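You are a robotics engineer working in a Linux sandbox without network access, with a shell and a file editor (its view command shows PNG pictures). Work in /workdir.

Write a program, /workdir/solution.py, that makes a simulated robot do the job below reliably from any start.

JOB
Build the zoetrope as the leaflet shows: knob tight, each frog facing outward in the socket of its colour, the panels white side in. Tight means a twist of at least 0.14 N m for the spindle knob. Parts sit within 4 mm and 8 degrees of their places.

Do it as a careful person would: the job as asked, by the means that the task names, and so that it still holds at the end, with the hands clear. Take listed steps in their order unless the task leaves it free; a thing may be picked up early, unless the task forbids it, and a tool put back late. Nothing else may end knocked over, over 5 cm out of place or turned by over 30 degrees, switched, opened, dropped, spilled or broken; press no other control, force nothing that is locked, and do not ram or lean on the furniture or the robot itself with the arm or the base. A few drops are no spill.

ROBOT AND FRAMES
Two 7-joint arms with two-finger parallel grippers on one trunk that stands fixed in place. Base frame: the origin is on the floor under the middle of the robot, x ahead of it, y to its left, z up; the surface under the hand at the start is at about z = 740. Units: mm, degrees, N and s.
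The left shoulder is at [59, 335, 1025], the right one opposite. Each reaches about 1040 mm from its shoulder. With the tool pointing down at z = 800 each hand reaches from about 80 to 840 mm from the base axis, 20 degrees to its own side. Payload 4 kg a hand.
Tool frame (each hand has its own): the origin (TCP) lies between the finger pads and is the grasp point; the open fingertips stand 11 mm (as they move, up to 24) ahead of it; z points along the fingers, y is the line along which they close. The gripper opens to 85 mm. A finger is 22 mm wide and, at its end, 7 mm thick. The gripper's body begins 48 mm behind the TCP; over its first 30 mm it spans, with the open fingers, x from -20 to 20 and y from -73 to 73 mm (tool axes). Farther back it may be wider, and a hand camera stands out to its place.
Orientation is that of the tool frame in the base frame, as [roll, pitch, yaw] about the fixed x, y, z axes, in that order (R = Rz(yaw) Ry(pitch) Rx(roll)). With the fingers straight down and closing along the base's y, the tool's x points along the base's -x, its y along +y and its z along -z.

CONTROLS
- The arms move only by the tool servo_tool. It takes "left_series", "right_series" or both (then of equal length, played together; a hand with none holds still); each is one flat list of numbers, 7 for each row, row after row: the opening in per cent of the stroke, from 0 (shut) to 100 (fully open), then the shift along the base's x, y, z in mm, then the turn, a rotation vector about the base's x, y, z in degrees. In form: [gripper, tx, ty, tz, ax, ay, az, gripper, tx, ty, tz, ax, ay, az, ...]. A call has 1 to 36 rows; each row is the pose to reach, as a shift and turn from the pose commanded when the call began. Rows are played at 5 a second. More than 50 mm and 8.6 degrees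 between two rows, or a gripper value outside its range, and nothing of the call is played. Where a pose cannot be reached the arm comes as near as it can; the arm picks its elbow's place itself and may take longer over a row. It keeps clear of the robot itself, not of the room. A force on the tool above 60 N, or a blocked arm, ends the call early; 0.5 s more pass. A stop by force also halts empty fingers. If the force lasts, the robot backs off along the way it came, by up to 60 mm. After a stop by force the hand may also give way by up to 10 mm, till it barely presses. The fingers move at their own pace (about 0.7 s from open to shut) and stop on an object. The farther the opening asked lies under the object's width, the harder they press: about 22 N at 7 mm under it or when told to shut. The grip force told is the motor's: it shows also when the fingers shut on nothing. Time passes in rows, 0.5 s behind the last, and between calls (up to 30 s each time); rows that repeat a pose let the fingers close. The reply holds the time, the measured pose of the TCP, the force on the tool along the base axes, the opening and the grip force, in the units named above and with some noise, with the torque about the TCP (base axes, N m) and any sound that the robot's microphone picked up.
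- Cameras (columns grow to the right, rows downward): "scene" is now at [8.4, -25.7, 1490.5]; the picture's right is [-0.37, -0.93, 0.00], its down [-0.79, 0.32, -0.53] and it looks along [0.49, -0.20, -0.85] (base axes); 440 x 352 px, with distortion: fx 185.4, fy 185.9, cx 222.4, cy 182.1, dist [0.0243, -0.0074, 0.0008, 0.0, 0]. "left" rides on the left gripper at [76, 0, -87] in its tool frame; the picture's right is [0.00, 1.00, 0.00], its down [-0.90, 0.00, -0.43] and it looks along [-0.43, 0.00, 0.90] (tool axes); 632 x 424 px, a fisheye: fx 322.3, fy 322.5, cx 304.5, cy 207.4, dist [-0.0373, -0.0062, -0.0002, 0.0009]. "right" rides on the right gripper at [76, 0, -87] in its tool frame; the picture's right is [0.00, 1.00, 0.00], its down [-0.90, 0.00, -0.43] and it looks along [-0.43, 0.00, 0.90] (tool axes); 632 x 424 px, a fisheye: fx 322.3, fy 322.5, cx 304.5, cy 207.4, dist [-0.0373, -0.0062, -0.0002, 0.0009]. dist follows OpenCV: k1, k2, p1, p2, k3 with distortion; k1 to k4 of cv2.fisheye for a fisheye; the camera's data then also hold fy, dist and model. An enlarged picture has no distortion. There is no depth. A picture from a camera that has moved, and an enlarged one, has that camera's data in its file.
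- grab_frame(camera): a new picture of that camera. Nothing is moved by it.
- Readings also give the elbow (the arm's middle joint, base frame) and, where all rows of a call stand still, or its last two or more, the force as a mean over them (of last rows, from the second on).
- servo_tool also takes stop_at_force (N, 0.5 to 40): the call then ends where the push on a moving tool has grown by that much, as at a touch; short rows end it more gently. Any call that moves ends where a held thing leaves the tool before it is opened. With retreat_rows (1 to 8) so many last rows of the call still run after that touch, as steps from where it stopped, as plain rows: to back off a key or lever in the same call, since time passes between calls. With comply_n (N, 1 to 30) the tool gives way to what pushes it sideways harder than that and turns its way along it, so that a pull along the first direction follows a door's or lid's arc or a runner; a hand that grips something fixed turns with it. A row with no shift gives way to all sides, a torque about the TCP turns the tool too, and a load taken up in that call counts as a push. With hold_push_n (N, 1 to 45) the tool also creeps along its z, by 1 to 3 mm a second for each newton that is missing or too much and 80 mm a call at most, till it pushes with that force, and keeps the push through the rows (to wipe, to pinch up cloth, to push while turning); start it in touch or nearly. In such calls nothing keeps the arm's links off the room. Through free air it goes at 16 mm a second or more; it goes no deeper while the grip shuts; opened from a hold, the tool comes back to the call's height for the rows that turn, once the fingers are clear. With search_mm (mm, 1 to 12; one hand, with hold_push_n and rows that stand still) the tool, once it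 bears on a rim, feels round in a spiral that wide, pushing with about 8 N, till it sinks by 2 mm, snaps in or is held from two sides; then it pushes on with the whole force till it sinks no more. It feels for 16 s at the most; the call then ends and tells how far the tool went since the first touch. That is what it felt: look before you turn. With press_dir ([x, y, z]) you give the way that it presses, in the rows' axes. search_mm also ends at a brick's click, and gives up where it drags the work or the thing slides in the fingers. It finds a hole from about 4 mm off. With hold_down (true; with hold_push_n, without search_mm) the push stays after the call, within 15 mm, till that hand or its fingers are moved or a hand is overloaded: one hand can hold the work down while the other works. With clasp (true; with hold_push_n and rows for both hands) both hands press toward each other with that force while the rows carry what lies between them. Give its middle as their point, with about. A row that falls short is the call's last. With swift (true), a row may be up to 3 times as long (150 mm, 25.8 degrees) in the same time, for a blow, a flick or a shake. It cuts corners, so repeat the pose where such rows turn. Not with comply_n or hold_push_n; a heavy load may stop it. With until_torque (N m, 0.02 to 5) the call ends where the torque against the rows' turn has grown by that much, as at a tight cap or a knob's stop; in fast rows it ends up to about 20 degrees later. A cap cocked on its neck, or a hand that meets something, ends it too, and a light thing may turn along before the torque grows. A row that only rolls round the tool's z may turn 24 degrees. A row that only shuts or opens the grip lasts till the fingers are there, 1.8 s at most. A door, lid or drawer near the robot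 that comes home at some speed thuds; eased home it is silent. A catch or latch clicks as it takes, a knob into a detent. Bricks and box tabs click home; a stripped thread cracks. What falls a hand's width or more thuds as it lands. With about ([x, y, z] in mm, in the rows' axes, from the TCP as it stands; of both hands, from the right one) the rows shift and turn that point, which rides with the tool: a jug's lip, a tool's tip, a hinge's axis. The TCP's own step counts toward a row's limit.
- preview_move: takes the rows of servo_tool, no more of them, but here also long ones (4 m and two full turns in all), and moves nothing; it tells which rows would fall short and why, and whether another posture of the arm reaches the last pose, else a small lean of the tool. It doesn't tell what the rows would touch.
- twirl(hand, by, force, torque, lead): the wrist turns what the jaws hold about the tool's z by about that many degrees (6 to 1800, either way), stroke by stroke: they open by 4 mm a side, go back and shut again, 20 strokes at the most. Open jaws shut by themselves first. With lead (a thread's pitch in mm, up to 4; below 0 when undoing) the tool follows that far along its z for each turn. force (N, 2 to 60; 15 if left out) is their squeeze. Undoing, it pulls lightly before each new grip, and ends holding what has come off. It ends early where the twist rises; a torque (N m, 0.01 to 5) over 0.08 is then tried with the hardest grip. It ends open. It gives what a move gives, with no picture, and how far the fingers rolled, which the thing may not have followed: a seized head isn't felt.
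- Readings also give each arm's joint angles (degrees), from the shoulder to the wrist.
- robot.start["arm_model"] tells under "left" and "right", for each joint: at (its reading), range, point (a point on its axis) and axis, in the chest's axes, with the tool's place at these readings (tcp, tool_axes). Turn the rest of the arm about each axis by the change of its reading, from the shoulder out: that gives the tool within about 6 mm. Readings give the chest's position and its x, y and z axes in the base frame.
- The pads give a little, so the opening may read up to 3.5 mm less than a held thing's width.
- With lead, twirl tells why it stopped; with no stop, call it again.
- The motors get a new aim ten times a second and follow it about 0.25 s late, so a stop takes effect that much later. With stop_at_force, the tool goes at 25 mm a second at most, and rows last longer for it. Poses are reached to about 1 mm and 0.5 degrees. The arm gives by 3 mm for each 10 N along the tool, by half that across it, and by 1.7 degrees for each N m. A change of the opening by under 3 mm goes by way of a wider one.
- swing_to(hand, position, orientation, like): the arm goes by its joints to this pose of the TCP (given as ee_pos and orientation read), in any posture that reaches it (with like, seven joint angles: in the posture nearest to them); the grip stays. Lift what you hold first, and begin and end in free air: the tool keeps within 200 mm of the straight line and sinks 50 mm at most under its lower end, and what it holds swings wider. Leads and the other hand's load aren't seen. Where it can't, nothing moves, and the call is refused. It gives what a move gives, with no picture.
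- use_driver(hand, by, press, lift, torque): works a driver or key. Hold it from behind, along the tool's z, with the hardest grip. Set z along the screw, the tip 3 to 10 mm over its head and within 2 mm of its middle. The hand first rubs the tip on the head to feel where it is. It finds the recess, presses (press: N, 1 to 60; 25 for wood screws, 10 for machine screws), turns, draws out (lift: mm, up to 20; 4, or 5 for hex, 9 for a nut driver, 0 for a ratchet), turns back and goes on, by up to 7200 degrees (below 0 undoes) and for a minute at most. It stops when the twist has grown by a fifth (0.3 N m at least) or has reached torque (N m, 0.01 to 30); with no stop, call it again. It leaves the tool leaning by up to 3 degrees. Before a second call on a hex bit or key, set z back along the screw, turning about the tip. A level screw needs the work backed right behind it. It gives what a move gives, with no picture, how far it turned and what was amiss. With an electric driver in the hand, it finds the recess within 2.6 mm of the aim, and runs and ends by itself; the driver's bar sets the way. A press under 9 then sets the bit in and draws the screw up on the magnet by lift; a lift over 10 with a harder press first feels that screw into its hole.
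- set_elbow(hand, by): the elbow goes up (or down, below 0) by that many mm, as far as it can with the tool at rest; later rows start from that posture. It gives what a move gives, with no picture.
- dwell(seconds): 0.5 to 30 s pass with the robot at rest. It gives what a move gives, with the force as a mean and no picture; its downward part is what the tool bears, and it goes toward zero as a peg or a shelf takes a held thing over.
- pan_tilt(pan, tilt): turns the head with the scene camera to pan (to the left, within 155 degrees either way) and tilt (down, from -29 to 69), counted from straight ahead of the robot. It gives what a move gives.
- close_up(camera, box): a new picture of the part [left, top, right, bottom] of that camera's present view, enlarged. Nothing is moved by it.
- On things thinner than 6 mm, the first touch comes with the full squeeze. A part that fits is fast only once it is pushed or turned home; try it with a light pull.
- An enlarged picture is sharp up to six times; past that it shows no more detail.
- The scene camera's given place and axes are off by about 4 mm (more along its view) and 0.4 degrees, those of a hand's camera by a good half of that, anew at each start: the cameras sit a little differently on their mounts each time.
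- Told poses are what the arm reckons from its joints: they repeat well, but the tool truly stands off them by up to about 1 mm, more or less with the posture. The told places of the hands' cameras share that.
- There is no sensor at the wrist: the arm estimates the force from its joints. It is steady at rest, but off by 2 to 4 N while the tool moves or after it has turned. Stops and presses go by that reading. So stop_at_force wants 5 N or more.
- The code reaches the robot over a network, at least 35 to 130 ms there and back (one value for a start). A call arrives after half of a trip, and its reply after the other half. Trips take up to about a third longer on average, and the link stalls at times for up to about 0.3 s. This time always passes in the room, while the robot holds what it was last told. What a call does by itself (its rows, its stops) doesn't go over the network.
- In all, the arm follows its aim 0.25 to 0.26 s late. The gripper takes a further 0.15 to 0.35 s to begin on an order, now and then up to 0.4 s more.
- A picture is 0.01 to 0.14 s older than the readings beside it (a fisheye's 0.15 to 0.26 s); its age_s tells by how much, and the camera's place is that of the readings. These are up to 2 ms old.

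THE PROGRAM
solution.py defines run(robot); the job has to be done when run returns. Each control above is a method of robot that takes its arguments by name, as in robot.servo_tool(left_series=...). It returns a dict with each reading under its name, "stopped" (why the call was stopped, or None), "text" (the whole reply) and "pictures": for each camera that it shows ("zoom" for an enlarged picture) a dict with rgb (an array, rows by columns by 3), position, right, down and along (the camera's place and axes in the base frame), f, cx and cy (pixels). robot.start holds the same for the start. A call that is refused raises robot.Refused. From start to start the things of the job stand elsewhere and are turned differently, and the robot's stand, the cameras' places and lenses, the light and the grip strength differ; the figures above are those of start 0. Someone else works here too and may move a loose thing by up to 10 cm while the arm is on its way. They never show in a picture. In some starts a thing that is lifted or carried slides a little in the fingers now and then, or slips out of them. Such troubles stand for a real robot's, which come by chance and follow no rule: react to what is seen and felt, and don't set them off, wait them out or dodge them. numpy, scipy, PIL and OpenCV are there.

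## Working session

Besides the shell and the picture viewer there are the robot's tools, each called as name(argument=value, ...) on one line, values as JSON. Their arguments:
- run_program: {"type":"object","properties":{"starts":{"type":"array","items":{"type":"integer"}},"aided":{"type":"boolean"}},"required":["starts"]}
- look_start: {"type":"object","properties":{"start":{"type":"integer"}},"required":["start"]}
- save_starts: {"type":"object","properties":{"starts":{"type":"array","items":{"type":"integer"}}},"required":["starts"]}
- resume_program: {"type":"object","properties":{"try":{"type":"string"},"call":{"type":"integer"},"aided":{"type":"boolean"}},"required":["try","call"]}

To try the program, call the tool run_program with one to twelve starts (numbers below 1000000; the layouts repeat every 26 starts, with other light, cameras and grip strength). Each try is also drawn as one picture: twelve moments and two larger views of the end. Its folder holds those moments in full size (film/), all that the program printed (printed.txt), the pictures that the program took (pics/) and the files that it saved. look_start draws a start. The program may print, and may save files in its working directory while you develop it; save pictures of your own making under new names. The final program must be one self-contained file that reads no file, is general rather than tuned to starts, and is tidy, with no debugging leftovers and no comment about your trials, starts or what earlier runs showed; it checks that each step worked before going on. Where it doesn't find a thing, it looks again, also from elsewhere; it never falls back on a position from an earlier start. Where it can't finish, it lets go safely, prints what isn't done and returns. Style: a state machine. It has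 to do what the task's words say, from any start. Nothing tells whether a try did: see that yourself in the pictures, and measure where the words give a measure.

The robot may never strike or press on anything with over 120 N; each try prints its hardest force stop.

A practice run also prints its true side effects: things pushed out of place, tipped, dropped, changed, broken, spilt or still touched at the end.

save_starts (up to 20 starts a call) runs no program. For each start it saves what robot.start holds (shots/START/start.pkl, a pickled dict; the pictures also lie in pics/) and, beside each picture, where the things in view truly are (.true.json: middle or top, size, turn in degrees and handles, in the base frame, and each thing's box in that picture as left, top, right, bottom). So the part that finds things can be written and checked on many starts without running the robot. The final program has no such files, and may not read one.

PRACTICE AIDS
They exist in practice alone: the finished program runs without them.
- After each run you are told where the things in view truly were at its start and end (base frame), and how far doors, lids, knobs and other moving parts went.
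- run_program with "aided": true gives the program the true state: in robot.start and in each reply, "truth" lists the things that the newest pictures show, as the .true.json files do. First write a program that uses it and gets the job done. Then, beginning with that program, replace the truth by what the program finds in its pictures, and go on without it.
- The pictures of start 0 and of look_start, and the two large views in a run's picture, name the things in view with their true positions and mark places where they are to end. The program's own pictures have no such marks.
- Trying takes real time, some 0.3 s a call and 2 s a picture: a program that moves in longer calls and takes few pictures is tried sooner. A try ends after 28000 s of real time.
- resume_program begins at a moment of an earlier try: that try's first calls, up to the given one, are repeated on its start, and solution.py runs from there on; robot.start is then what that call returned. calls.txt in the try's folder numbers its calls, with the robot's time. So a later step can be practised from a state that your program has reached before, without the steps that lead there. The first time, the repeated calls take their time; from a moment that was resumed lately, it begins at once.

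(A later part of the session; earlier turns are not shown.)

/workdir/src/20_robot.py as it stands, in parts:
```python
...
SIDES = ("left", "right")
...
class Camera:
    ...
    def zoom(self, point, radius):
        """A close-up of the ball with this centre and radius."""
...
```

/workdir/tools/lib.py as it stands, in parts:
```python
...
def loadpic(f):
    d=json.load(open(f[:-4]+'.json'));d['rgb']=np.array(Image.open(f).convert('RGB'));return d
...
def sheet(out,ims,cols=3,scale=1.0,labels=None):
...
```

run_program(starts=[27,31,44,49,50,30,41,36,38,40,42,46], aided=true)

```text
start 27: the program ran to its end; ended at 79 s after 66 calls; force stops 0; side effects: none; picture: runs/014_start27/film.png
truly, at the start (base frame, mm): zoetrope foot middle [573.0, -94.0, 781.0], turned 103.0 degrees; zoetrope platter middle [581.0, -414.0, 771.0], turned -92.0 degrees; hopping frog middle [649.0, 67.0, 761.0], turned -148.0 degrees; drum panel middle [422.0, 310.0, 801.0], turned -90.0 degrees; hopping frog middle [415.0, -53.0, 767.0], turned -16.0 degrees; drum panel middle [460.0, 310.0, 801.0], turned -90.0 degrees; hopping frog middle [717.0, 166.0, 773.0], turned -94.0 degrees; drum panel middle [498.0, 310.0, 801.0], turned -90.0 degrees; hopping frog middle [413.0, 181.0, 788.0], turned 71.0 degrees; drum panel middle [536.0, 310.0, 801.0], turned -90.0 degrees; hopping frog middle [552.0, 62.0, 754.0], turned -105.0 degrees; drum panel middle [574.0, 310.0, 801.0], turned -90.0 degrees; hopping frog middle [722.0, 348.0, 776.0], turned 94.0 degrees; drum panel middle [612.0, 310.0, 801.0], turned -90.0 degrees; hopping frog middle [494.0, 194.0, 781.0], turned -90.0 degrees; drum panel middle [650.0, 310.0, 801.0], turned -90.0 degrees
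truly, at the end (base frame, mm): zoetrope foot middle [573.0, -94.0, 781.0], turned 103.0 degrees; zoetrope platter middle [581.0, -414.0, 771.0], turned -92.0 degrees; hopping frog middle [649.0, 67.0, 761.0], turned -148.0 degrees; drum panel middle [422.0, 310.0, 801.0], turned -90.0 degrees; hopping frog middle [415.0, -53.0, 767.0], turned -16.0 degrees; drum panel middle [460.0, 310.0, 801.0], turned -90.0 degrees; hopping frog middle [717.0, 166.0, 773.0], turned -94.0 degrees; drum panel middle [498.0, 310.0, 801.0], turned -90.0 degrees; hopping frog middle [413.0, 181.0, 788.0], turned 71.0 degrees; drum panel middle [536.0, 310.0, 801.0], turned -90.0 degrees; hopping frog middle [552.0, 62.0, 754.0], turned -105.0 degrees; drum panel middle [574.0, 310.0, 801.0], turned -90.0 degrees; hopping frog middle [722.0, 348.0, 776.0], turned 94.0 degrees; drum panel middle [612.0, 310.0, 801.0], turned -90.0 degrees; hopping frog middle [494.0, 194.0, 781.0], turned -90.0 degrees; drum panel middle [650.0, 310.0, 801.0], turned -90.0 degrees
 [-180.0,-0.2,-28.6] F[3.4,-1.3,-3.5] T-0.09 w85.0/0.0 q[21,34,-27,88,17,61,-23]  
  #54 close_up left z26
  #55 t66.5 w85 servo l [376.7,340.4,948.8] [-179.9,0.1,-90.0] F[4.2,-2.7,-5.0] T0.01 w85.0/0.0 q[-56,20,-69,115,23,58,65]  
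  #56 close_up left z27
  #57 t68.2 w88 servo l [467.2,339.8,948.0] [179.9,0.0,-89.9] F[1.7,-1.7,-3.8] T0.06 w85.0/0.0 q[-41,31,-59,100,29,65,62]  
  #58 close_up left z28
  #59 t69.6 w91 servo l [529.2,340.1,948.2] [179.9,-0.1,-90.0] F[3.4,-3.0,-3.9] T0.1 w85.0/0.1 q[-34,38,-55,88,32,70,63]  
  #60 close_up left z29
  #61 t71.4 w93 servo l [619.1,339.8,948.8] [179.9,0.0,-90.0] F[1.3,-0.2,-3.5] T-0.07 w85.0/0.1 q[-24,47,-51,68,36,79,66]  
  #62 close_up left z30
  #63 grab_frame left z30
  #64 t75.1 w98 servo l [371.6,407.2,1068.5] [-179.7,0.1,-46.5] F[3.3,-2.0,-3.9] T0.09 w85.0/0.1 q[-68,5,-59,99,5,77,54]  
  #65 t78.6 w100 servo l [249.6,550.8,1084.8] [-179.8,0.0,44.9] F[1.7,-0.8,-4.7] T0.08 w85.0/0.1 q[-86,-2,-34,101,-1,80,6]  
  #66 grab_frame left z30

start 31: the program ran to its end; ended at 79 s after 66 calls; force stops 0; side effects: none; picture: runs/014_start31/film.png
truly, at the start (base frame, mm): zoetrope foot middle [505.0, -233.0, 781.0], turned -85.0 degrees; zoetrope platter middle [554.0, -658.0, 771.0], turned -20.0 degrees; hopping frog middle [548.0, -121.0, 757.0], turned -64.0 degrees; drum panel middle [322.0, 160.0, 801.0], turned -90.0 degrees; hopping frog middle [395.0, 238.0, 767.0], turned 40.0 degrees; drum panel middle [360.0, 160.0, 801.0], turned -90.0 degrees; hopping frog middle [646.0, 19.0, 773.0], turned -76.0 degrees; drum panel middle [398.0, 160.0, 801.0], turned -90.0 degrees; hopping frog middle [276.0, -179.0, 777.0], turned -72.0 degrees; drum panel middle [436.0, 160.0, 801.0], turned -90.0 degrees; hopping frog middle [285.0, 64.0, 779.0], turned -85.0 degrees; drum panel middle [474.0, 160.0, 801.0], turned -90.0 degrees; hopping frog middle [306.0, 251.0, 776.0], turned 111.0 degrees; drum panel middle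 [512.0, 160.0, 801.0], turned -90.0 degrees; hopping frog middle [356.0, -344.0, 770.0], turned 120.0 degrees; drum panel middle [550.0, 160.0, 801.0], turned -90.0 degrees
truly, at the end (base frame, mm): zoetrope foot middle [505.0, -233.0, 781.0], turned -85.0 degrees; zoetrope platter middle [554.0, -658.0, 771.0], turned -20.0 degrees; hopping frog middle [548.0, -121.0, 757.0], turned -64.0 degrees; drum panel middle [322.0, 160.0, 801.0], turned -90.0 degrees; hopping frog middle [395.0, 238.0, 767.0], turned 40.0 degrees; drum panel middle [360.0, 160.0, 801.0], turned -90.0 degrees; hopping frog middle [646.0, 19.0, 773.0], turned -76.0 degrees; drum panel middle [398.0, 160.0, 801.0], turned -90.0 degrees; hopping frog middle [276.0, -179.0, 777.0], turned -72.0 degrees; drum panel middle [436.0, 160.0, 801.0], turned -90.0 degrees; hopping frog middle [285.0, 64.0, 779.0], turned -85.0 degrees; drum panel middle [474.0, 160.0, 801.0], turned -90.0 degrees; hopping frog middle [306.0, 251.0, 776.0], turned 111.0 degrees; drum panel middle [512.0, 160.0, 801.0], turned -90.0 degrees; hopping frog middle [356.0, -344.0, 770.0], turned 120.0 degrees; drum panel middle [550.0, 160.0, 801.0], turned -90.0 degrees
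,-27.8] F[-0.6,0.2,-1.6] T0.05 w85.2/0.0 q[16,50,-42,67,40,61,-31]  
  #54 close_up left z26
  #55 t67.3 w88 servo l [276.8,190.0,947.9] [179.9,-0.2,-90.1] F[0.2,-0.9,-2.3] T0.02 w85.2/0.0 q[-40,22,-91,124,26,59,24]  
  #56 close_up left z27
  #57 t68.9 w91 servo l [367.3,190.1,948.9] [-179.8,0.0,-90.1] F[-1.2,-0.8,-1.4] T0.05 w85.2/0.1 q[-30,30,-77,112,33,64,28]  
  #58 close_up left z28
  #59 t70.4 w93 servo l [429.1,189.9,948.4] [-180.0,-0.1,-90.0] F[-0.8,-0.2,-1.6] T0.1 w85.2/0.0 q[-25,36,-72,103,37,69,31]  
  #60 close_up left z29
  #61 t72.0 w95 servo l [518.8,190.0,948.1] [-180.0,-0.1,-90.0] F[-1.2,-0.2,-2.3] T-0.01 w85.2/0.0 q[-19,44,-66,86,41,76,38]  
  #62 close_up left z30
  #63 grab_frame left z30
  #64 t75.8 w101 servo l [350.8,347.5,1071.5] [179.8,0.1,-30.6] F[0.5,-1.1,-2.4] T0.11 w85.2/0.0 q[-89,11,-96,102,11,79,21]  
  #65 t79.0 w103 servo l [250.2,550.3,1085.8] [179.7,0.2,45.0] F[0.0,-0.4,-2.1] T0.07 w85.2/0.0 q[-133,15,-100,100,15,83,-14]  
  #66 grab_frame left z30

start 44: the program ran to its end; ended at 79 s after 67 calls; force stops 0; side effects: none; picture: runs/014_start44/film.png
truly, at the start (base frame, mm): zoetrope foot middle [500.0, -118.0, 781.0], turned -13.0 degrees; zoetrope platter middle [432.0, -441.0, 771.0], turned -155.0 degrees; hopping frog middle [328.0, -4.0, 761.0], turned -26.0 degrees; drum panel middle [370.0, 317.0, 801.0], turned -90.0 degrees; hopping frog middle [613.0, 26.0, 767.0], turned 74.0 degrees; drum panel middle [408.0, 317.0, 801.0], turned -90.0 degrees; hopping frog middle [671.0, 184.0, 773.0], turned -65.0 degrees; drum panel middle [446.0, 317.0, 801.0], turned -90.0 degrees; hopping frog middle [338.0, 116.0, 777.0], turned 54.0 degrees; drum panel middle [484.0, 317.0, 801.0], turned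 -90.0 degrees; hopping frog middle [349.0, 392.0, 779.0], turned 142.0 degrees; drum panel middle [522.0, 317.0, 801.0], turned -90.0 degrees; hopping frog middle [549.0, -7.0, 761.0], turned 73.0 degrees; drum panel middle [560.0, 317.0, 801.0], turned -90.0 degrees; hopping frog middle [646.0, -65.0, 770.0], turned -56.0 degrees; drum panel middle [598.0, 317.0, 801.0], turned -90.0 degrees
truly, at the end (base frame, mm): zoetrope foot middle [500.0, -118.0, 781.0], turned -13.0 degrees; zoetrope platter middle [432.0, -441.0, 771.0], turned -155.0 degrees; hopping frog middle [328.0, -4.0, 761.0], turned -26.0 degrees; drum panel middle [370.0, 317.0, 801.0], turned -90.0 degrees; hopping frog middle [613.0, 26.0, 767.0], turned 74.0 degrees; drum panel middle [408.0, 317.0, 801.0], turned -90.0 degrees; hopping frog middle [671.0, 184.0, 773.0], turned -65.0 degrees; drum panel middle [446.0, 317.0, 801.0], turned -90.0 degrees; hopping frog middle [338.0, 116.0, 777.0], turned 54.0 degrees; drum panel middle [484.0, 317.0, 801.0], turned -90.0 degrees; hopping frog middle [349.0, 392.0, 779.0], turned 142.0 degrees; drum panel middle [522.0, 317.0, 801.0], turned -90.0 degrees; hopping frog middle [549.0, -7.0, 761.0], turned 73.0 degrees; drum panel middle [560.0, 317.0, 801.0], turned -90.0 degrees; hopping frog middle [646.0, -65.0, 770.0], turned -56.0 degrees; drum panel middle [598.0, 317.0, 801.0], turned -90.0 degrees
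.7] [179.8,-0.2,-28.9] F[-8.2,5.4,4.5] T-0.36 w85.1/0.0 q[19,44,-33,71,23,70,-24]  
  #55 close_up left z26
  #56 t67.1 w85 servo l [324.4,346.5,948.4] [179.7,0.1,-89.8] F[-6.2,4.0,5.3] T-0.31 w85.1/0.1 q[-66,8,-68,123,10,54,82]  
  #57 close_up left z27
  #58 t68.7 w88 servo l [415.5,347.2,948.6] [-179.8,0.2,-90.3] F[-7.0,3.9,3.7] T-0.34 w85.1/0.1 q[-46,22,-58,109,22,59,68]  
  #59 close_up left z28
  #60 t70.2 w90 servo l [477.4,347.0,948.1] [-180.0,-0.1,-89.8] F[-6.5,4.2,4.0] T-0.38 w85.1/0.1 q[-39,30,-55,99,27,64,65]  
  #61 close_up left z29
  #62 t71.8 w92 servo l [566.6,346.9,948.4] [-180.0,-0.1,-89.8] F[-6.9,3.7,3.3] T-0.14 w85.1/0.0 q[-29,40,-49,81,31,72,67]  
  #63 close_up left z30
  #64 grab_frame left z30
  #65 t75.3 w97 servo l [361.6,424.3,1069.6] [-179.9,0.0,-38.8] F[-7.9,2.9,4.4] T-0.45 w85.1/0.1 q[-64,3,-49,99,2,77,53]  
  #66 t78.7 w99 servo l [250.1,550.3,1085.9] [-179.9,0.3,44.7] F[-7.1,3.5,3.9] T-0.3 w85.1/0.0 q[-79,-1,-28,100,0,81,6]  
  #67 grab_frame left z30

start 49: the program ran to its end; ended at 74 s after 66 calls; force stops 0; side effects: none; picture: runs/014_start49/film.png
truly, at the start (base frame, mm): zoetrope foot middle [402.0, -150.0, 781.0], turned -1.0 degrees; zoetrope platter middle [437.0, -526.0, 771.0], turned -88.0 degrees; hopping frog middle [416.0, -5.0, 761.0], turned 175.0 degrees; drum panel middle [276.0, 275.0, 801.0], turned -90.0 degrees; hopping frog middle [255.0, 83.0, 778.0], turned 69.0 degrees; drum panel middle [314.0, 275.0, 801.0], turned -90.0 degrees; hopping frog middle [374.0, -57.0, 758.0], turned -105.0 degrees; drum panel middle [352.0, 275.0, 801.0], turned -90.0 degrees; hopping frog middle [612.0, 293.0, 777.0], turned -175.0 degrees; drum panel middle [390.0, 275.0, 801.0],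 turned -90.0 degrees; hopping frog middle [277.0, -130.0, 779.0], turned 70.0 degrees; drum panel middle [428.0, 275.0, 801.0], turned -90.0 degrees; hopping frog middle [616.0, 164.0, 776.0], turned -148.0 degrees; drum panel middle [466.0, 275.0, 801.0], turned -90.0 degrees; hopping frog middle [412.0, 348.0, 770.0], turned 151.0 degrees; drum panel middle [504.0, 275.0, 801.0], turned -90.0 degrees
truly, at the end (base frame, mm): zoetrope foot middle [402.0, -150.0, 781.0], turned -1.0 degrees; zoetrope platter middle [437.0, -526.0, 771.0], turned -88.0 degrees; hopping frog middle [416.0, -5.0, 761.0], turned 175.0 degrees; drum panel middle [276.0, 275.0, 801.0], turned -90.0 degrees; hopping frog middle [255.0, 83.0, 778.0], turned 69.0 degrees; drum panel middle [314.0, 275.0, 801.0], turned -90.0 degrees; hopping frog middle [374.0, -57.0, 758.0], turned -105.0 degrees; drum panel middle [352.0, 275.0, 801.0], turned -90.0 degrees; hopping frog middle [612.0, 293.0, 777.0], turned -175.0 degrees; drum panel middle [390.0, 275.0, 801.0], turned -90.0 degrees; hopping frog middle [277.0, -130.0, 779.0], turned 70.0 degrees; drum panel middle [428.0, 275.0, 801.0], turned -90.0 degrees; hopping frog middle [616.0, 164.0, 776.0], turned -148.0 degrees; drum panel middle [466.0, 275.0, 801.0], turned -90.0 degrees; hopping frog middle [412.0, 348.0, 770.0], turned 151.0 degrees; drum panel middle [504.0, 275.0, 801.0], turned -90.0 degrees
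,931.2] [179.9,0.1,-51.9] F[-1.2,2.7,-3.6] T-0.11 w85.1/0.0 q[12,6,-61,127,7,49,-26]  
  #54 close_up left z26
  #55 t62.7 w86 servo l [231.1,304.8,948.7] [180.0,-0.2,-89.7] F[-2.0,1.8,-2.4] T-0.3 w85.1/0.0 q[23,-12,12,136,3,55,76]  
  #56 close_up left z27
  #57 t64.4 w89 servo l [322.2,304.7,947.9] [-179.9,-0.2,-90.2] F[-2.0,1.6,-1.6] T-0.22 w85.1/0.0 q[22,1,17,125,0,53,85]  
  #58 close_up left z28
  #59 t65.9 w91 servo l [381.9,305.4,948.4] [179.9,0.4,-89.8] F[-2.4,1.6,-3.5] T-0.17 w85.1/0.2 q[20,9,18,116,-3,54,89]  
  #60 close_up left z29
  #61 t67.5 w94 servo l [473.5,304.6,948.6] [-180.0,-0.1,-89.8] F[-1.1,2.0,-0.3] T-0.24 w85.1/0.0 q[16,20,17,101,-7,59,93]  
  #62 close_up left z30
  #63 grab_frame left z30
  #64 t71.0 w99 servo l [350.2,413.0,1070.6] [-179.9,-0.1,-30.7] F[-0.2,1.4,-3.3] T-0.31 w85.1/0.1 q[9,-1,25,103,0,77,46]  
  #65 t74.2 w101 servo l [249.7,550.4,1085.6] [-179.8,0.1,44.8] F[-0.9,1.5,-3.1] T-0.39 w85.1/0.0 q[-8,-4,37,102,3,80,1]  
  #66 grab_frame left z30

start 50: the program ran to its end; ended at 81 s after 66 calls; force stops 0; side effects: none; picture: runs/014_start50/film.png
truly, at the start (base frame, mm): zoetrope foot middle [515.0, -255.0, 781.0], turned -94.0 degrees; zoetrope platter middle [395.0, -567.0, 771.0], turned 120.0 degrees; hopping frog middle [548.0, -88.0, 761.0], turned -2.0 degrees; drum panel middle [322.0, 160.0, 801.0], turned -90.0 degrees; hopping frog middle [330.0, -223.0, 756.0], turned -169.0 degrees; drum panel middle [360.0, 160.0, 801.0], turned -90.0 degrees; hopping frog middle [661.0, 125.0, 773.0], turned -54.0 degrees; drum panel middle [398.0, 160.0, 801.0], turned -90.0 degrees; hopping frog middle [348.0, -301.0, 758.0], turned 0.0 degrees; drum panel middle [436.0, 160.0, 801.0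], turned -90.0 degrees; hopping frog middle [327.0, -348.0, 752.0], turned -169.0 degrees; drum panel middle [474.0, 160.0, 801.0], turned -90.0 degrees; hopping frog middle [317.0, 256.0, 776.0], turned -98.0 degrees; drum panel middle [512.0, 160.0, 801.0], turned -90.0 degrees; hopping frog middle [334.0, -183.0, 753.0], turned 144.0 degrees; drum panel middle [550.0, 160.0, 801.0], turned -90.0 degrees
truly, at the end (base frame, mm): zoetrope foot middle [515.0, -255.0, 781.0], turned -94.0 degrees; zoetrope platter middle [395.0, -567.0, 771.0], turned 120.0 degrees; hopping frog middle [548.0, -88.0, 761.0], turned -2.0 degrees; drum panel middle [322.0, 160.0, 801.0], turned -90.0 degrees; hopping frog middle [330.0, -223.0, 756.0], turned -169.0 degrees; drum panel middle [360.0, 160.0, 801.0], turned -90.0 degrees; hopping frog middle [661.0, 125.0, 773.0], turned -54.0 degrees; drum panel middle [398.0, 160.0, 801.0], turned -90.0 degrees; hopping frog middle [348.0, -301.0, 758.0], turned 0.0 degrees; drum panel middle [436.0, 160.0, 801.0], turned -90.0 degrees; hopping frog middle [327.0, -348.0, 752.0], turned -169.0 degrees; drum panel middle [474.0, 160.0, 801.0], turned -90.0 degrees; hopping frog middle [317.0, 256.0, 776.0], turned -98.0 degrees; drum panel middle [512.0, 160.0, 801.0], turned -90.0 degrees; hopping frog middle [334.0, -183.0, 753.0], turned 144.0 degrees; drum panel middle [550.0, 160.0, 801.0], turned -90.0 degrees
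.0,-18.6] F[-4.8,-3.2,-1.2] T-0.29 w85.2/0.0 q[19,41,-14,70,10,69,-15]  
  #54 close_up left z26
  #55 t68.5 w91 servo l [276.3,190.6,948.1] [-179.7,0.0,-90.1] F[-3.8,-3.3,-1.7] T-0.13 w85.2/0.0 q[-2,1,-35,125,1,53,56]  
  #56 close_up left z27
  #57 t70.3 w94 servo l [367.5,189.4,948.8] [-179.9,-0.2,-90.1] F[-3.7,-2.8,-2.5] T-0.18 w85.2/0.0 q[-2,13,-32,113,8,55,56]  
  #58 close_up left z28
  #59 t71.9 w98 servo l [429.0,190.2,948.7] [179.8,-0.1,-90.1] F[-3.8,-2.9,-2.3] T-0.2 w85.2/0.1 q[-2,20,-30,103,11,59,57]  
  #60 close_up left z29
  #61 t73.7 w101 servo l [518.9,190.1,947.8] [179.8,0.3,-89.6] F[-3.7,-1.7,-2.4] T-0.15 w85.2/0.0 q[-1,31,-28,87,16,65,58]  
  #62 close_up left z30
  #63 grab_frame left z30
  #64 t77.5 w108 servo l [350.4,348.3,1071.6] [-179.7,-0.1,-30.5] F[-2.9,-3.5,-3.9] T-0.27 w85.2/0.0 q[-20,-2,-16,103,0,78,35]  
  #65 t80.8 w110 servo l [250.0,550.3,1085.3] [-180.0,-0.1,44.6] F[-4.2,-3.7,-3.3] T-0.34 w85.2/0.1 q[-42,-2,6,102,0,80,4]  
  #66 grab_frame left z30

start 30: the program ran to its end; ended at 78 s after 66 calls; force stops 0; side effects: none; picture: runs/014_start30/film.png
truly, at the start (base frame, mm): zoetrope foot middle [576.0, -28.0, 781.0], turned 98.0 degrees; zoetrope platter middle [592.0, -386.0, 771.0], turned 87.0 degrees; hopping frog middle [783.0, 363.0, 761.0], turned 27.0 degrees; drum panel middle [422.0, 360.0, 801.0], turned -90.0 degrees; hopping frog middle [571.0, 458.0, 767.0], turned -65.0 degrees; drum panel middle [460.0, 360.0, 801.0], turned -90.0 degrees; hopping frog middle [427.0, 5.0, 773.0], turned -10.0 degrees; drum panel middle [498.0, 360.0, 801.0], turned -90.0 degrees; hopping frog middle [561.0, 275.0, 788.0], turned 177.0 degrees; drum panel middle [536.0, 360.0, 801.0], turned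 -90.0 degrees; hopping frog middle [426.0, -133.0, 779.0], turned 131.0 degrees; drum panel middle [574.0, 360.0, 801.0], turned -90.0 degrees; hopping frog middle [385.0, 333.0, 776.0], turned 79.0 degrees; drum panel middle [612.0, 360.0, 801.0], turned -90.0 degrees; hopping frog middle [369.0, 124.0, 770.0], turned -161.0 degrees; drum panel middle [650.0, 360.0, 801.0], turned -90.0 degrees
truly, at the end (base frame, mm): zoetrope foot middle [576.0, -28.0, 781.0], turned 98.0 degrees; zoetrope platter middle [592.0, -386.0, 771.0], turned 87.0 degrees; hopping frog middle [783.0, 363.0, 761.0], turned 27.0 degrees; drum panel middle [422.0, 360.0, 801.0], turned -90.0 degrees; hopping frog middle [571.0, 458.0, 767.0], turned -65.0 degrees; drum panel middle [460.0, 360.0, 801.0], turned -90.0 degrees; hopping frog middle [427.0, 5.0, 773.0], turned -10.0 degrees; drum panel middle [498.0, 360.0, 801.0], turned -90.0 degrees; hopping frog middle [561.0, 275.0, 788.0], turned 177.0 degrees; drum panel middle [536.0, 360.0, 801.0], turned -90.0 degrees; hopping frog middle [426.0, -133.0, 779.0], turned 131.0 degrees; drum panel middle [574.0, 360.0, 801.0], turned -90.0 degrees; hopping frog middle [385.0, 333.0, 776.0], turned 79.0 degrees; drum panel middle [612.0, 360.0, 801.0], turned -90.0 degrees; hopping frog middle [369.0, 124.0, 770.0], turned -161.0 degrees; drum panel middle [650.0, 360.0, 801.0], turned -90.0 degrees
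y 28.0 mm and 0.0 degrees)'}
the left arm fell short by 54 mm and 0 degrees
  #54 close_up left z26
  #55 t65.1 w87 servo l [377.0,390.2,947.5] [179.8,0.3,-90.0] F[-2.0,-0.5,1.8] T0.14 w85.1/0.0 q[117,-67,62,117,57,101,25]  
  #56 close_up left z27
  #57 t66.9 w90 servo l [467.6,389.7,948.6] [-179.9,-0.1,-90.0] F[-3.7,-0.6,2.1] T0.16 w85.1/0.1 q[124,-66,72,102,63,100,36]  
  #58 close_up left z28
  #59 t68.5 w93 servo l [528.7,389.8,948.8] [179.9,-0.1,-90.1] F[-2.7,-0.1,2.3] T0.25 w85.1/0.0 q[130,-66,79,91,65,99,44]  
  #60 close_up left z29
  #61 t70.2 w95 servo l [618.5,390.2,947.9] [179.9,-0.1,-90.1] F[-2.5,0.6,1.9] T0.19 w85.1/0.1 q[140,-67,85,70,70,101,55]  
  #62 close_up left z30
  #63 grab_frame left z30
  #64 t74.1 w101 servo l [372.5,441.1,1068.8] [-179.6,0.0,-46.7] F[-1.9,-1.1,2.2] T0.08 w85.1/0.2 q[96,-40,69,100,38,94,17]  
  #65 t77.7 w104 servo l [250.5,550.3,1085.5] [179.9,0.2,45.1] F[-2.6,-1.2,1.2] T0.13 w85.1/0.1 q[50,-28,66,103,25,89,-32]  
  #66 grab_frame left z30

start 41: the program ran to its end; ended at 79 s after 66 calls; force stops 0; side effects: none; picture: runs/014_start41/film.png
truly, at the start (base frame, mm): zoetrope foot middle [591.0, -201.0, 781.0], turned -54.0 degrees; zoetrope platter middle [534.0, -654.0, 771.0], turned -99.0 degrees; hopping frog middle [774.0, 84.0, 761.0], turned -147.0 degrees; drum panel middle [422.0, 160.0, 801.0], turned -90.0 degrees; hopping frog middle [717.0, 56.0, 767.0], turned -135.0 degrees; drum panel middle [460.0, 160.0, 801.0], turned -90.0 degrees; hopping frog middle [509.0, 88.0, 784.0], turned 124.0 degrees; drum panel middle [498.0, 160.0, 801.0], turned -90.0 degrees; hopping frog middle [428.0, -176.0, 777.0], turned -64.0 degrees; drum panel middle [536.0, 160.0, 801.0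], turned -90.0 degrees; hopping frog middle [405.0, -308.0, 779.0], turned 32.0 degrees; drum panel middle [574.0, 160.0, 801.0], turned -90.0 degrees; hopping frog middle [487.0, 256.0, 776.0], turned -168.0 degrees; drum panel middle [612.0, 160.0, 801.0], turned -90.0 degrees; hopping frog middle [392.0, -54.0, 770.0], turned 144.0 degrees; drum panel middle [650.0, 160.0, 801.0], turned -90.0 degrees
truly, at the end (base frame, mm): zoetrope foot middle [591.0, -201.0, 781.0], turned -54.0 degrees; zoetrope platter middle [534.0, -654.0, 771.0], turned -99.0 degrees; hopping frog middle [774.0, 84.0, 761.0], turned -147.0 degrees; drum panel middle [422.0, 160.0, 801.0], turned -90.0 degrees; hopping frog middle [717.0, 56.0, 767.0], turned -135.0 degrees; drum panel middle [460.0, 160.0, 801.0], turned -90.0 degrees; hopping frog middle [509.0, 88.0, 784.0], turned 124.0 degrees; drum panel middle [498.0, 160.0, 801.0], turned -90.0 degrees; hopping frog middle [428.0, -176.0, 777.0], turned -64.0 degrees; drum panel middle [536.0, 160.0, 801.0], turned -90.0 degrees; hopping frog middle [405.0, -308.0, 779.0], turned 32.0 degrees; drum panel middle [574.0, 160.0, 801.0], turned -90.0 degrees; hopping frog middle [487.0, 256.0, 776.0], turned -168.0 degrees; drum panel middle [612.0, 160.0, 801.0], turned -90.0 degrees; hopping frog middle [392.0, -54.0, 770.0], turned 144.0 degrees; drum panel middle [650.0, 160.0, 801.0], turned -90.0 degrees
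,-15.1,-22.6] F[2.6,1.8,-5.5] T-0.49 w85.1/0.0 q[19,52,-25,54,26,62,-20]  
  #54 close_up left z26
  #55 t66.9 w89 servo l [377.7,190.4,948.8] [-179.9,0.1,-90.1] F[-0.3,-1.5,-4.0] T-0.44 w85.1/0.1 q[-20,21,-57,111,20,58,44]  
  #56 close_up left z27
  #57 t68.6 w92 servo l [467.0,189.4,948.0] [-179.9,0.0,-90.1] F[-0.7,-0.8,-3.4] T-0.3 w85.1/0.0 q[-14,31,-51,96,26,65,46]  
  #58 close_up left z28
  #59 t70.1 w95 servo l [528.4,190.3,948.8] [-179.9,0.0,-90.1] F[-1.1,-0.3,-3.4] T-0.29 w85.1/0.1 q[-11,37,-48,85,29,70,49]  
  #60 close_up left z29
  #61 t71.8 w97 servo l [619.6,190.1,947.8] [179.7,0.2,-89.7] F[1.2,0.1,-3.3] T-0.27 w85.1/0.0 q[-5,48,-45,63,32,80,55]  
  #62 close_up left z30
  #63 grab_frame left z30
  #64 t75.6 w103 servo l [371.7,305.6,1068.3] [180.0,-0.2,-46.4] F[2.3,-1.1,-3.7] T-0.26 w85.1/0.0 q[-39,2,-45,100,1,77,40]  
  #65 t79.2 w105 servo l [249.9,549.9,1085.9] [-179.9,-0.1,45.1] F[0.6,-0.4,-4.9] T-0.31 w85.1/0.1 q[-65,-2,-15,101,0,80,5]  
  #66 grab_frame left z30

start 36: the program ran to its end; ended at 75 s after 66 calls; force stops 0; side effects: none; picture: runs/014_start36/film.png
truly, at the start (base frame, mm): zoetrope foot middle [441.0, -246.0, 781.0], turned 88.0 degrees; zoetrope platter middle [484.0, -642.0, 771.0], turned 63.0 degrees; hopping frog middle [562.0, -76.0, 761.0], turned -113.0 degrees; drum panel middle [322.0, 160.0, 801.0], turned -90.0 degrees; hopping frog middle [339.0, 248.0, 767.0], turned -58.0 degrees; drum panel middle [360.0, 160.0, 801.0], turned -90.0 degrees; hopping frog middle [503.0, 237.0, 773.0], turned -77.0 degrees; drum panel middle [398.0, 160.0, 801.0], turned -90.0 degrees; hopping frog middle [436.0, -109.0, 777.0], turned -139.0 degrees; drum panel middle [436.0, 160.0, 801.0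], turned -90.0 degrees; hopping frog middle [309.0, -202.0, 779.0], turned -179.0 degrees; drum panel middle [474.0, 160.0, 801.0], turned -90.0 degrees; hopping frog middle [329.0, -25.0, 787.0], turned 151.0 degrees; drum panel middle [512.0, 160.0, 801.0], turned -90.0 degrees; hopping frog middle [358.0, 47.0, 781.0], turned 7.0 degrees; drum panel middle [550.0, 160.0, 801.0], turned -90.0 degrees
truly, at the end (base frame, mm): zoetrope foot middle [441.0, -246.0, 781.0], turned 88.0 degrees; zoetrope platter middle [484.0, -642.0, 771.0], turned 63.0 degrees; hopping frog middle [562.0, -76.0, 761.0], turned -113.0 degrees; drum panel middle [322.0, 160.0, 801.0], turned -90.0 degrees; hopping frog middle [339.0, 248.0, 767.0], turned -58.0 degrees; drum panel middle [360.0, 160.0, 801.0], turned -90.0 degrees; hopping frog middle [503.0, 237.0, 773.0], turned -77.0 degrees; drum panel middle [398.0, 160.0, 801.0], turned -90.0 degrees; hopping frog middle [436.0, -109.0, 777.0], turned -139.0 degrees; drum panel middle [436.0, 160.0, 801.0], turned -90.0 degrees; hopping frog middle [309.0, -202.0, 779.0], turned -179.0 degrees; drum panel middle [474.0, 160.0, 801.0], turned -90.0 degrees; hopping frog middle [329.0, -25.0, 787.0], turned 151.0 degrees; drum panel middle [512.0, 160.0, 801.0], turned -90.0 degrees; hopping frog middle [358.0, 47.0, 781.0], turned 7.0 degrees; drum panel middle [550.0, 160.0, 801.0], turned -90.0 degrees
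] [179.9,0.3,-43.5] F[0.7,6.1,2.9] T-0.25 w85.2/0.0 q[25,17,-38,113,13,54,-27]  
  #54 close_up left z26
  #55 t63.5 w87 servo l [277.4,189.6,948.6] [179.9,-0.2,-90.2] F[-1.0,3.7,2.1] T-0.22 w85.2/0.1 q[-27,4,-62,124,4,53,52]  
  #56 close_up left z27
  #57 t65.2 w90 servo l [367.1,189.7,948.6] [-180.0,0.1,-90.0] F[-0.5,4.1,2.0] T-0.42 w85.2/0.1 q[-18,18,-54,112,18,57,45]  
  #58 close_up left z28
  #59 t66.7 w93 servo l [429.1,190.4,947.8] [-180.0,0.1,-90.0] F[-0.9,4.6,1.8] T-0.15 w85.2/0.1 q[-15,26,-50,103,22,61,46]  
  #60 close_up left z29
  #61 t68.4 w96 servo l [518.6,190.2,948.3] [179.9,0.0,-89.7] F[-0.7,4.7,2.4] T-0.27 w85.2/0.0 q[-11,36,-47,86,27,69,49]  
  #62 close_up left z30
  #63 grab_frame left z30
  #64 t72.0 w103 servo l [351.3,347.8,1071.1] [-180.0,-0.3,-30.5] F[0.0,6.2,3.8] T-0.32 w85.2/0.1 q[-42,-1,-36,103,-1,77,36]  
  #65 t75.2 w105 servo l [250.2,549.9,1085.3] [-180.0,0.0,44.8] F[0.3,4.5,4.3] T-0.24 w85.2/0.2 q[-62,-2,-12,101,0,80,5]  
  #66 grab_frame left z30

start 38: the program ran to its end; ended at 78 s after 66 calls; force stops 0; side effects: none; picture: runs/014_start38/film.png
truly, at the start (base frame, mm): zoetrope foot middle [585.0, -85.0, 781.0], turned -106.0 degrees; zoetrope platter middle [532.0, -429.0, 771.0], turned 59.0 degrees; hopping frog middle [735.0, 364.0, 761.0], turned 32.0 degrees; drum panel middle [422.0, 310.0, 801.0], turned -90.0 degrees; hopping frog middle [449.0, 403.0, 767.0], turned 60.0 degrees; drum panel middle [460.0, 310.0, 801.0], turned -90.0 degrees; hopping frog middle [431.0, 50.0, 773.0], turned -96.0 degrees; drum panel middle [498.0, 310.0, 801.0], turned -90.0 degrees; hopping frog middle [731.0, 273.0, 777.0], turned -116.0 degrees; drum panel middle [536.0, 310.0, 801.0], turned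 -90.0 degrees; hopping frog middle [546.0, 80.0, 779.0], turned -174.0 degrees; drum panel middle [574.0, 310.0, 801.0], turned -90.0 degrees; hopping frog middle [560.0, 407.0, 776.0], turned 125.0 degrees; drum panel middle [612.0, 310.0, 801.0], turned -90.0 degrees; hopping frog middle [726.0, 183.0, 770.0], turned 99.0 degrees; drum panel middle [650.0, 310.0, 801.0], turned -90.0 degrees
truly, at the end (base frame, mm): zoetrope foot middle [585.0, -85.0, 781.0], turned -106.0 degrees; zoetrope platter middle [532.0, -429.0, 771.0], turned 59.0 degrees; hopping frog middle [735.0, 364.0, 761.0], turned 32.0 degrees; drum panel middle [422.0, 310.0, 801.0], turned -90.0 degrees; hopping frog middle [449.0, 403.0, 767.0], turned 60.0 degrees; drum panel middle [460.0, 310.0, 801.0], turned -90.0 degrees; hopping frog middle [431.0, 50.0, 773.0], turned -96.0 degrees; drum panel middle [498.0, 310.0, 801.0], turned -90.0 degrees; hopping frog middle [731.0, 273.0, 777.0], turned -116.0 degrees; drum panel middle [536.0, 310.0, 801.0], turned -90.0 degrees; hopping frog middle [546.0, 80.0, 779.0], turned -174.0 degrees; drum panel middle [574.0, 310.0, 801.0], turned -90.0 degrees; hopping frog middle [560.0, 407.0, 776.0], turned 125.0 degrees; drum panel middle [612.0, 310.0, 801.0], turned -90.0 degrees; hopping frog middle [726.0, 183.0, 770.0], turned 99.0 degrees; drum panel middle [650.0, 310.0, 801.0], turned -90.0 degrees
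1.8,31.9,926.3] [180.0,0.0,-37.0] F[1.1,-1.5,0.3] T-0.01 w85.2/0.0 q[78,22,40,107,-17,56,6]  
  #54 close_up left z26
  #55 t64.9 w88 servo l [376.6,340.2,949.1] [-179.9,-0.2,-89.9] F[-2.1,-3.0,0.5] T-0.07 w85.2/0.0 q[12,8,16,117,-3,54,95]  
  #56 close_up left z27
  #57 t66.6 w91 servo l [467.2,339.4,947.4] [-179.9,-0.2,-89.9] F[0.0,-2.0,1.0] T0.01 w85.2/0.0 q[10,19,15,102,-6,58,98]  
  #58 close_up left z28
  #59 t68.2 w94 servo l [529.2,340.6,948.8] [179.8,0.4,-89.9] F[0.2,-1.6,0.4] T0.04 w85.2/0.0 q[8,26,15,90,-7,63,97]  
  #60 close_up left z29
  #61 t69.9 w97 servo l [619.1,339.7,948.3] [179.9,-0.1,-90.4] F[-0.8,-2.7,0.9] T0.02 w85.2/0.0 q[6,38,15,70,-9,72,98]  
  #62 close_up left z30
  #63 grab_frame left z30
  #64 t73.8 w104 servo l [371.5,407.9,1068.5] [-179.9,-0.1,-46.6] F[0.9,-2.3,-0.3] T0.04 w85.2/0.0 q[5,1,20,101,0,77,61]  
  #65 t77.5 w107 servo l [249.5,550.2,1085.1] [-179.8,-0.3,45.1] F[0.0,-4.1,0.8] T0.06 w85.2/0.0 q[-12,-4,33,103,2,80,0]  
  #66 grab_frame left z30

start 40: the program ran to its end; ended at 86 s after 66 calls; force stops 0; side effects: none; picture: runs/014_start40/film.png
truly, at the start (base frame, mm): zoetrope foot middle [544.0, -105.0, 781.0], turned -163.0 degrees; zoetrope platter middle [458.0, -462.0, 771.0], turned 162.0 degrees; hopping frog middle [723.0, 265.0, 761.0], turned -79.0 degrees; drum panel middle [378.0, 322.0, 801.0], turned -91.0 degrees; hopping frog middle [321.0, -25.0, 767.0], turned -37.0 degrees; drum panel middle [416.0, 322.0, 801.0], turned -91.0 degrees; hopping frog middle [726.0, 323.0, 773.0], turned -104.0 degrees; drum panel middle [454.0, 321.0, 801.0], turned -91.0 degrees; hopping frog middle [338.0, 297.0, 777.0], turned -99.0 degrees; drum panel middle [492.0, 321.0, 801.0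], turned -91.0 degrees; hopping frog middle [472.0, 241.0, 790.0], turned 123.0 degrees; drum panel middle [530.0, 320.0, 801.0], turned -91.0 degrees; hopping frog middle [636.0, 142.0, 787.0], turned -28.0 degrees; drum panel middle [568.0, 320.0, 801.0], turned -91.0 degrees; hopping frog middle [382.0, -215.0, 770.0], turned 99.0 degrees; drum panel middle [606.0, 319.0, 801.0], turned -91.0 degrees
truly, at the end (base frame, mm): zoetrope foot middle [544.0, -105.0, 781.0], turned -163.0 degrees; zoetrope platter middle [458.0, -462.0, 771.0], turned 162.0 degrees; hopping frog middle [723.0, 265.0, 761.0], turned -79.0 degrees; drum panel middle [378.0, 322.0, 801.0], turned -91.0 degrees; hopping frog middle [321.0, -25.0, 767.0], turned -37.0 degrees; drum panel middle [416.0, 322.0, 801.0], turned -91.0 degrees; hopping frog middle [726.0, 323.0, 773.0], turned -104.0 degrees; drum panel middle [454.0, 321.0, 801.0], turned -91.0 degrees; hopping frog middle [338.0, 297.0, 777.0], turned -99.0 degrees; drum panel middle [492.0, 321.0, 801.0], turned -91.0 degrees; hopping frog middle [472.0, 241.0, 790.0], turned 123.0 degrees; drum panel middle [530.0, 320.0, 801.0], turned -91.0 degrees; hopping frog middle [636.0, 142.0, 787.0], turned -28.0 degrees; drum panel middle [568.0, 320.0, 801.0], turned -91.0 degrees; hopping frog middle [382.0, -215.0, 770.0], turned 99.0 degrees; drum panel middle [606.0, 319.0, 801.0], turned -91.0 degrees
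7] T-0.16 w85.2/0.0 q[-129,-43,-128,75,-33,76,18]  
  #54 close_up left z26
  #55 t73.0 w92 servo l [333.2,352.3,948.5] [179.9,-0.4,-89.8] F[-1.6,0.9,-3.3] T-0.15 w85.2/0.0 q[-141,-6,-128,122,-6,54,106]  
  #56 close_up left z27
  #57 t74.8 w94 servo l [423.7,352.2,947.9] [-179.9,0.1,-90.3] F[-3.4,0.2,-1.3] T-0.14 w85.2/0.0 q[-149,-19,-131,108,-17,59,115]  
  #58 close_up left z28
  #59 t76.3 w97 servo l [484.7,349.9,948.5] [-179.9,0.1,-89.9] F[-2.1,0.9,-1.1] T-0.37 w85.2/0.2 q[-154,-26,-134,98,-20,63,115]  
  #60 close_up left z29
  #61 t78.1 w99 servo l [575.4,349.9,948.5] [-179.8,0.1,-89.8] F[-4.2,0.7,-1.1] T-0.06 w85.2/0.1 q[-161,-37,-138,79,-25,72,114]  
  #62 close_up left z30
  #63 grab_frame left z30
  #64 t82.2 w105 servo l [361.2,425.6,1069.6] [179.8,-0.3,-38.9] F[-2.6,1.2,-2.6] T-0.17 w85.2/0.1 q[-144,-4,-118,99,-4,78,65]  
  #65 t85.6 w108 servo l [249.4,550.2,1084.9] [179.5,-0.2,44.6] F[-3.4,1.0,-2.8] T-0.06 w85.2/0.1 q[-149,5,-103,100,5,80,0]  
  #66 grab_frame left z30

start 42: the program ran to its end; ended at 77 s after 66 calls; force stops 0; side effects: none; picture: runs/014_start42/film.png
truly, at the start (base frame, mm): zoetrope foot middle [331.0, -235.0, 781.0], turned -165.0 degrees; zoetrope platter middle [356.0, -657.0, 771.0], turned -68.0 degrees; hopping frog middle [461.0, 256.0, 761.0], turned 75.0 degrees; drum panel middle [272.0, 160.0, 801.0], turned -90.0 degrees; hopping frog middle [312.0, -81.0, 767.0], turned 161.0 degrees; drum panel middle [310.0, 160.0, 801.0], turned -90.0 degrees; hopping frog middle [580.0, 208.0, 773.0], turned 32.0 degrees; drum panel middle [348.0, 160.0, 801.0], turned -90.0 degrees; hopping frog middle [256.0, 40.0, 788.0], turned -15.0 degrees; drum panel middle [386.0, 160.0, 801.0],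 turned -90.0 degrees; hopping frog middle [579.0, 75.0, 779.0], turned 128.0 degrees; drum panel middle [424.0, 160.0, 801.0], turned -90.0 degrees; hopping frog middle [494.0, 38.0, 787.0], turned 61.0 degrees; drum panel middle [462.0, 160.0, 801.0], turned -90.0 degrees; hopping frog middle [511.0, -122.0, 770.0], turned 157.0 degrees; drum panel middle [500.0, 160.0, 801.0], turned -90.0 degrees
truly, at the end (base frame, mm): zoetrope foot middle [331.0, -235.0, 781.0], turned -165.0 degrees; zoetrope platter middle [356.0, -657.0, 771.0], turned -68.0 degrees; hopping frog middle [461.0, 256.0, 761.0], turned 75.0 degrees; drum panel middle [272.0, 160.0, 801.0], turned -90.0 degrees; hopping frog middle [312.0, -81.0, 767.0], turned 161.0 degrees; drum panel middle [310.0, 160.0, 801.0], turned -90.0 degrees; hopping frog middle [580.0, 208.0, 773.0], turned 32.0 degrees; drum panel middle [348.0, 160.0, 801.0], turned -90.0 degrees; hopping frog middle [256.0, 40.0, 788.0], turned -15.0 degrees; drum panel middle [386.0, 160.0, 801.0], turned -90.0 degrees; hopping frog middle [579.0, 75.0, 779.0], turned 128.0 degrees; drum panel middle [424.0, 160.0, 801.0], turned -90.0 degrees; hopping frog middle [494.0, 38.0, 787.0], turned 61.0 degrees; drum panel middle [462.0, 160.0, 801.0], turned -90.0 degrees; hopping frog middle [511.0, -122.0, 770.0], turned 157.0 degrees; drum panel middle [500.0, 160.0, 801.0], turned -90.0 degrees
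[386.0,14.1,940.5] [-179.8,0.1,-33.9] F[2.5,2.6,0.8] T0.02 w85.1/0.1 q[28,27,-23,93,12,61,-21]  
  #54 close_up left z26
  #55 t65.3 w87 servo l [227.2,190.0,948.7] [-179.9,-0.3,-90.0] F[2.5,2.5,0.9] T-0.19 w85.1/0.0 q[4,-5,-31,130,-3,53,55]  
  #56 close_up left z27
  #57 t66.9 w89 servo l [317.0,190.7,948.0] [179.9,0.1,-90.0] F[1.5,2.2,1.4] T-0.32 w85.1/0.0 q[2,7,-28,120,4,53,56]  
  #58 close_up left z28
  #59 t68.4 w91 servo l [379.4,189.1,948.6] [179.9,0.1,-90.0] F[1.9,1.2,0.3] T-0.04 w85.1/0.1 q[1,14,-26,111,7,56,58]  
  #60 close_up left z29
  #61 t70.0 w94 servo l [468.4,190.3,947.7] [179.9,0.1,-90.0] F[1.4,2.8,2.3] T-0.02 w85.1/0.0 q[1,24,-23,96,11,61,60]  
  #62 close_up left z30
  #63 grab_frame left z30
  #64 t73.7 w99 servo l [350.6,348.3,1071.3] [-179.9,-0.3,-30.8] F[1.8,2.1,1.2] T-0.11 w85.1/0.1 q[-14,-2,-10,103,0,77,35]  
  #65 t76.9 w101 servo l [249.3,549.8,1085.5] [-179.8,-0.2,44.9] F[3.4,2.6,0.5] T-0.17 w85.1/0.2 q[-36,-3,11,102,0,80,3]  
  #66 grab_frame left z30

start 46: the program ran to its end; ended at 83 s after 67 calls; force stops 0; side effects: none; picture: runs/014_start46/film.png
truly, at the start (base frame, mm): zoetrope foot middle [428.0, -110.0, 781.0], turned -113.0 degrees; zoetrope platter middle [375.0, -506.0, 771.0], turned -162.0 degrees; hopping frog middle [211.0, 313.0, 761.0], turned -15.0 degrees; drum panel middle [251.0, 297.0, 801.0], turned -89.0 degrees; hopping frog middle [221.0, -62.0, 767.0], turned -74.0 degrees; drum panel middle [289.0, 298.0, 801.0], turned -89.0 degrees; hopping frog middle [386.0, 94.0, 784.0], turned -128.0 degrees; drum panel middle [327.0, 298.0, 801.0], turned -89.0 degrees; hopping frog middle [258.0, 3.0, 777.0], turned 146.0 degrees; drum panel middle [365.0, 299.0, 801.0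], turned -89.0 degrees; hopping frog middle [601.0, 299.0, 779.0], turned 27.0 degrees; drum panel middle [403.0, 299.0, 801.0], turned -89.0 degrees; hopping frog middle [436.0, 176.0, 787.0], turned -14.0 degrees; drum panel middle [441.0, 300.0, 801.0], turned -89.0 degrees; hopping frog middle [249.0, 177.0, 781.0], turned 71.0 degrees; drum panel middle [479.0, 300.0, 801.0], turned -89.0 degrees
truly, at the end (base frame, mm): zoetrope foot middle [428.0, -110.0, 781.0], turned -113.0 degrees; zoetrope platter middle [375.0, -506.0, 771.0], turned -162.0 degrees; hopping frog middle [211.0, 313.0, 761.0], turned -15.0 degrees; drum panel middle [251.0, 297.0, 801.0], turned -89.0 degrees; hopping frog middle [221.0, -62.0, 767.0], turned -74.0 degrees; drum panel middle [289.0, 298.0, 801.0], turned -89.0 degrees; hopping frog middle [386.0, 94.0, 784.0], turned -128.0 degrees; drum panel middle [327.0, 298.0, 801.0], turned -89.0 degrees; hopping frog middle [258.0, 3.0, 777.0], turned 146.0 degrees; drum panel middle [365.0, 299.0, 801.0], turned -89.0 degrees; hopping frog middle [601.0, 299.0, 779.0], turned 27.0 degrees; drum panel middle [403.0, 299.0, 801.0], turned -89.0 degrees; hopping frog middle [436.0, 176.0, 787.0], turned -14.0 degrees; drum panel middle [441.0, 300.0, 801.0], turned -89.0 degrees; hopping frog middle [249.0, 177.0, 781.0], turned 71.0 degrees; drum panel middle [479.0, 300.0, 801.0], turned -89.0 degrees
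2.3,-1.4,0.8] T-0.26 w85.2/0.1 q[-55,-22,-108,117,-25,57,18]  
  #55 close_up left z26
  #56 t70.8 w96 servo l [206.2,326.9,948.4] [-179.9,0.1,-89.7] F[0.1,-3.5,-0.7] T-0.25 w85.2/0.1 q[-74,46,-129,138,34,78,15]  
  #57 close_up left z27
  #58 t72.6 w100 servo l [296.2,327.1,947.7] [-179.9,0.0,-90.2] F[0.3,-1.0,-0.8] T-0.27 w85.2/0.1 q[-64,48,-112,127,44,79,22]  
  #59 close_up left z28
  #60 t74.2 w103 servo l [357.6,329.1,948.3] [179.9,-0.1,-89.8] F[0.2,-0.2,-0.8] T-0.08 w85.2/0.1 q[-58,50,-103,118,48,81,27]  
  #61 close_up left z29
  #62 t76.0 w106 servo l [447.8,329.4,948.8] [179.9,0.0,-89.9] F[0.7,-1.5,0.2] T-0.16 w85.2/0.0 q[-48,54,-95,103,54,86,34]  
  #63 close_up left z30
  #64 grab_frame left z30
  #65 t79.9 w113 servo l [350.4,425.5,1071.3] [-179.9,0.0,-31.1] F[1.3,-3.2,-0.2] T-0.08 w85.2/0.0 q[-84,35,-107,100,33,91,4]  
  #66 t83.1 w115 servo l [250.4,549.5,1085.0] [179.9,0.0,44.5] F[1.3,-4.5,0.2] T-0.18 w85.2/0.1 q[-124,27,-106,100,26,88,-30]  
  #67 grab_frame left z30
```

```bash
cd /workdir && grep -c "fell short\|stopped" runs/014_*/printed.txt | tr '\n' ' '; grep "servo l\|fell" runs/014_start30/printed.txt | sed 's/ F\[.*w85[^ ]*//; s/ w[0-9]* servo l//' | cut -c1-330 | head -24; cd tools; python3 -c "
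from lib import *
ims=[];lab=[]
for d in sorted(glob.glob('/workdir/runs/014_*')):
    Z=sorted(glob.glob(d+'/pics/*zoom.png'));ims.append(loadpic(Z[8])['rgb']);lab.append(d[-2:])
    D=pickle.load(open(d+'/data.pkl','rb'));print(d[-2:],[round(D['cal'][s][2],2) for s in SIDES],[(t['name'],t['centre'],t['size'],t['yaw']) for t in D['truth'] if t['name'] not in('drum panel','hopping frog','zoetrope foot','zoetrope platter')])
sheet('a',ims,4,1,lab)"
```

```text
runs/014_start27/printed.txt:0 runs/014_start30/printed.txt:1 runs/014_start31/printed.txt:0 runs/014_start36/printed.txt:0 runs/014_start38/printed.txt:0 runs/014_start40/printed.txt:0 runs/014_start41/printed.txt:0 runs/014_start42/printed.txt:1 runs/014_start44/printed.txt:0 runs/014_start46/printed.txt:2 runs/014_start49/printed.txt:0 runs/014_start50/printed.txt:0   #1 t3.3 [339.9,489.3,1072.3] [179.7,0.1,112.5] q[32,0,64,101,0,78,-80]  
  #2 t6.3 [250.3,549.9,1085.0] [179.9,-0.1,45.0] q[40,-19,68,103,18,84,-20]  
  #31 t39.0 [497.1,440.1,919.7] [-179.7,0.0,13.9] q[123,-42,112,98,42,69,-36]  
  #33 t40.8 [516.2,361.8,920.3] [179.9,0.2,14.0] q[134,-42,113,96,41,69,-45]  
  #35 t43.5 [773.8,362.2,914.6] [179.9,-14.8,2.9] q[155,-61,118,53,56,72,-23]  
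  #37 t45.2 [777.3,282.9,914.9] [-179.8,-15.0,2.6] q[163,-61,121,51,56,73,-29]  
  #39 t49.1 [309.4,332.7,929.4] [-179.9,-0.2,0.5] q[101,-26,80,131,31,57,-40]  
  #41 t50.9 [309.8,252.0,928.6] [179.9,-0.1,0.5] q[120,-19,89,129,24,53,-47]  
  #43 t53.0 [485.6,282.9,940.6] [179.7,0.2,-6.2] q[140,-39,109,100,39,69,-35]  
  #45 t54.7 [476.5,204.3,941.5] [-179.8,-0.3,-6.1] q[152,-38,111,99,38,69,-45]  
  #47 t56.9 [305.4,165.8,923.6] [179.8,0.3,-33.7] q[147,-29,93,124,34,58,-40]  
  #49 t58.6 [262.0,99.9,922.5] [179.9,-0.2,-33.7] q[165,-26,99,123,32,56,-50]  
  #51 t60.5 [369.7,55.3,926.1] [-179.9,-0.2,-41.7] q[174,-39,107,104,41,67,-38]  
  #53 t62.0 [352.8,36.5,927.1] [-179.9,-0.3,-41.4] q[175,-54,89,104,55,81,-56]  {'left hand out of reach,approached as far as the arm can': 'row 2 (row 2: joint 1 at its end (1 is at the shoulder); short by 28.0 mm and 0.0 degrees)'}
the left arm fell short by 54 mm and 0 degrees
  #55 t65.1 [377.0,390.2,947.5] [179.8,0.3,-90.0] q[117,-67,62,117,57,101,25]  
  #57 t66.9 [467.6,389.7,948.6] [-179.9,-0.1,-90.0] q[124,-66,72,102,63,100,36]  
  #59 t68.5 [528.7,389.8,948.8] [179.9,-0.1,-90.1] q[130,-66,79,91,65,99,44]  
  #61 t70.2 [618.5,390.2,947.9] [179.9,-0.1,-90.1] q[140,-67,85,70,70,101,55]  
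  #64 t74.1 [372.5,441.1,1068.8] [-179.6,0.0,-46.7] q[96,-40,69,100,38,94,17]  
  #65 t77.7 [250.5,550.3,1085.5] [179.9,0.2,45.1] q[50,-28,66,103,25,89,-32]  
27 [0.95, 1.0] []
30 [1.0, 0.99] []
31 [1.0, 0.96] []
36 [0.99, 0.58] []
38 [0.88, 0.99] []
40 [0.99, 0.53] []
41 [0.93, 1.0] []
42 [0.65, 0.97] []
44 [1.0, 0.97] []
46 [1.0, 0.96] []
49 [0.97, 0.96] []
50 [0.5, 0.66] []
```

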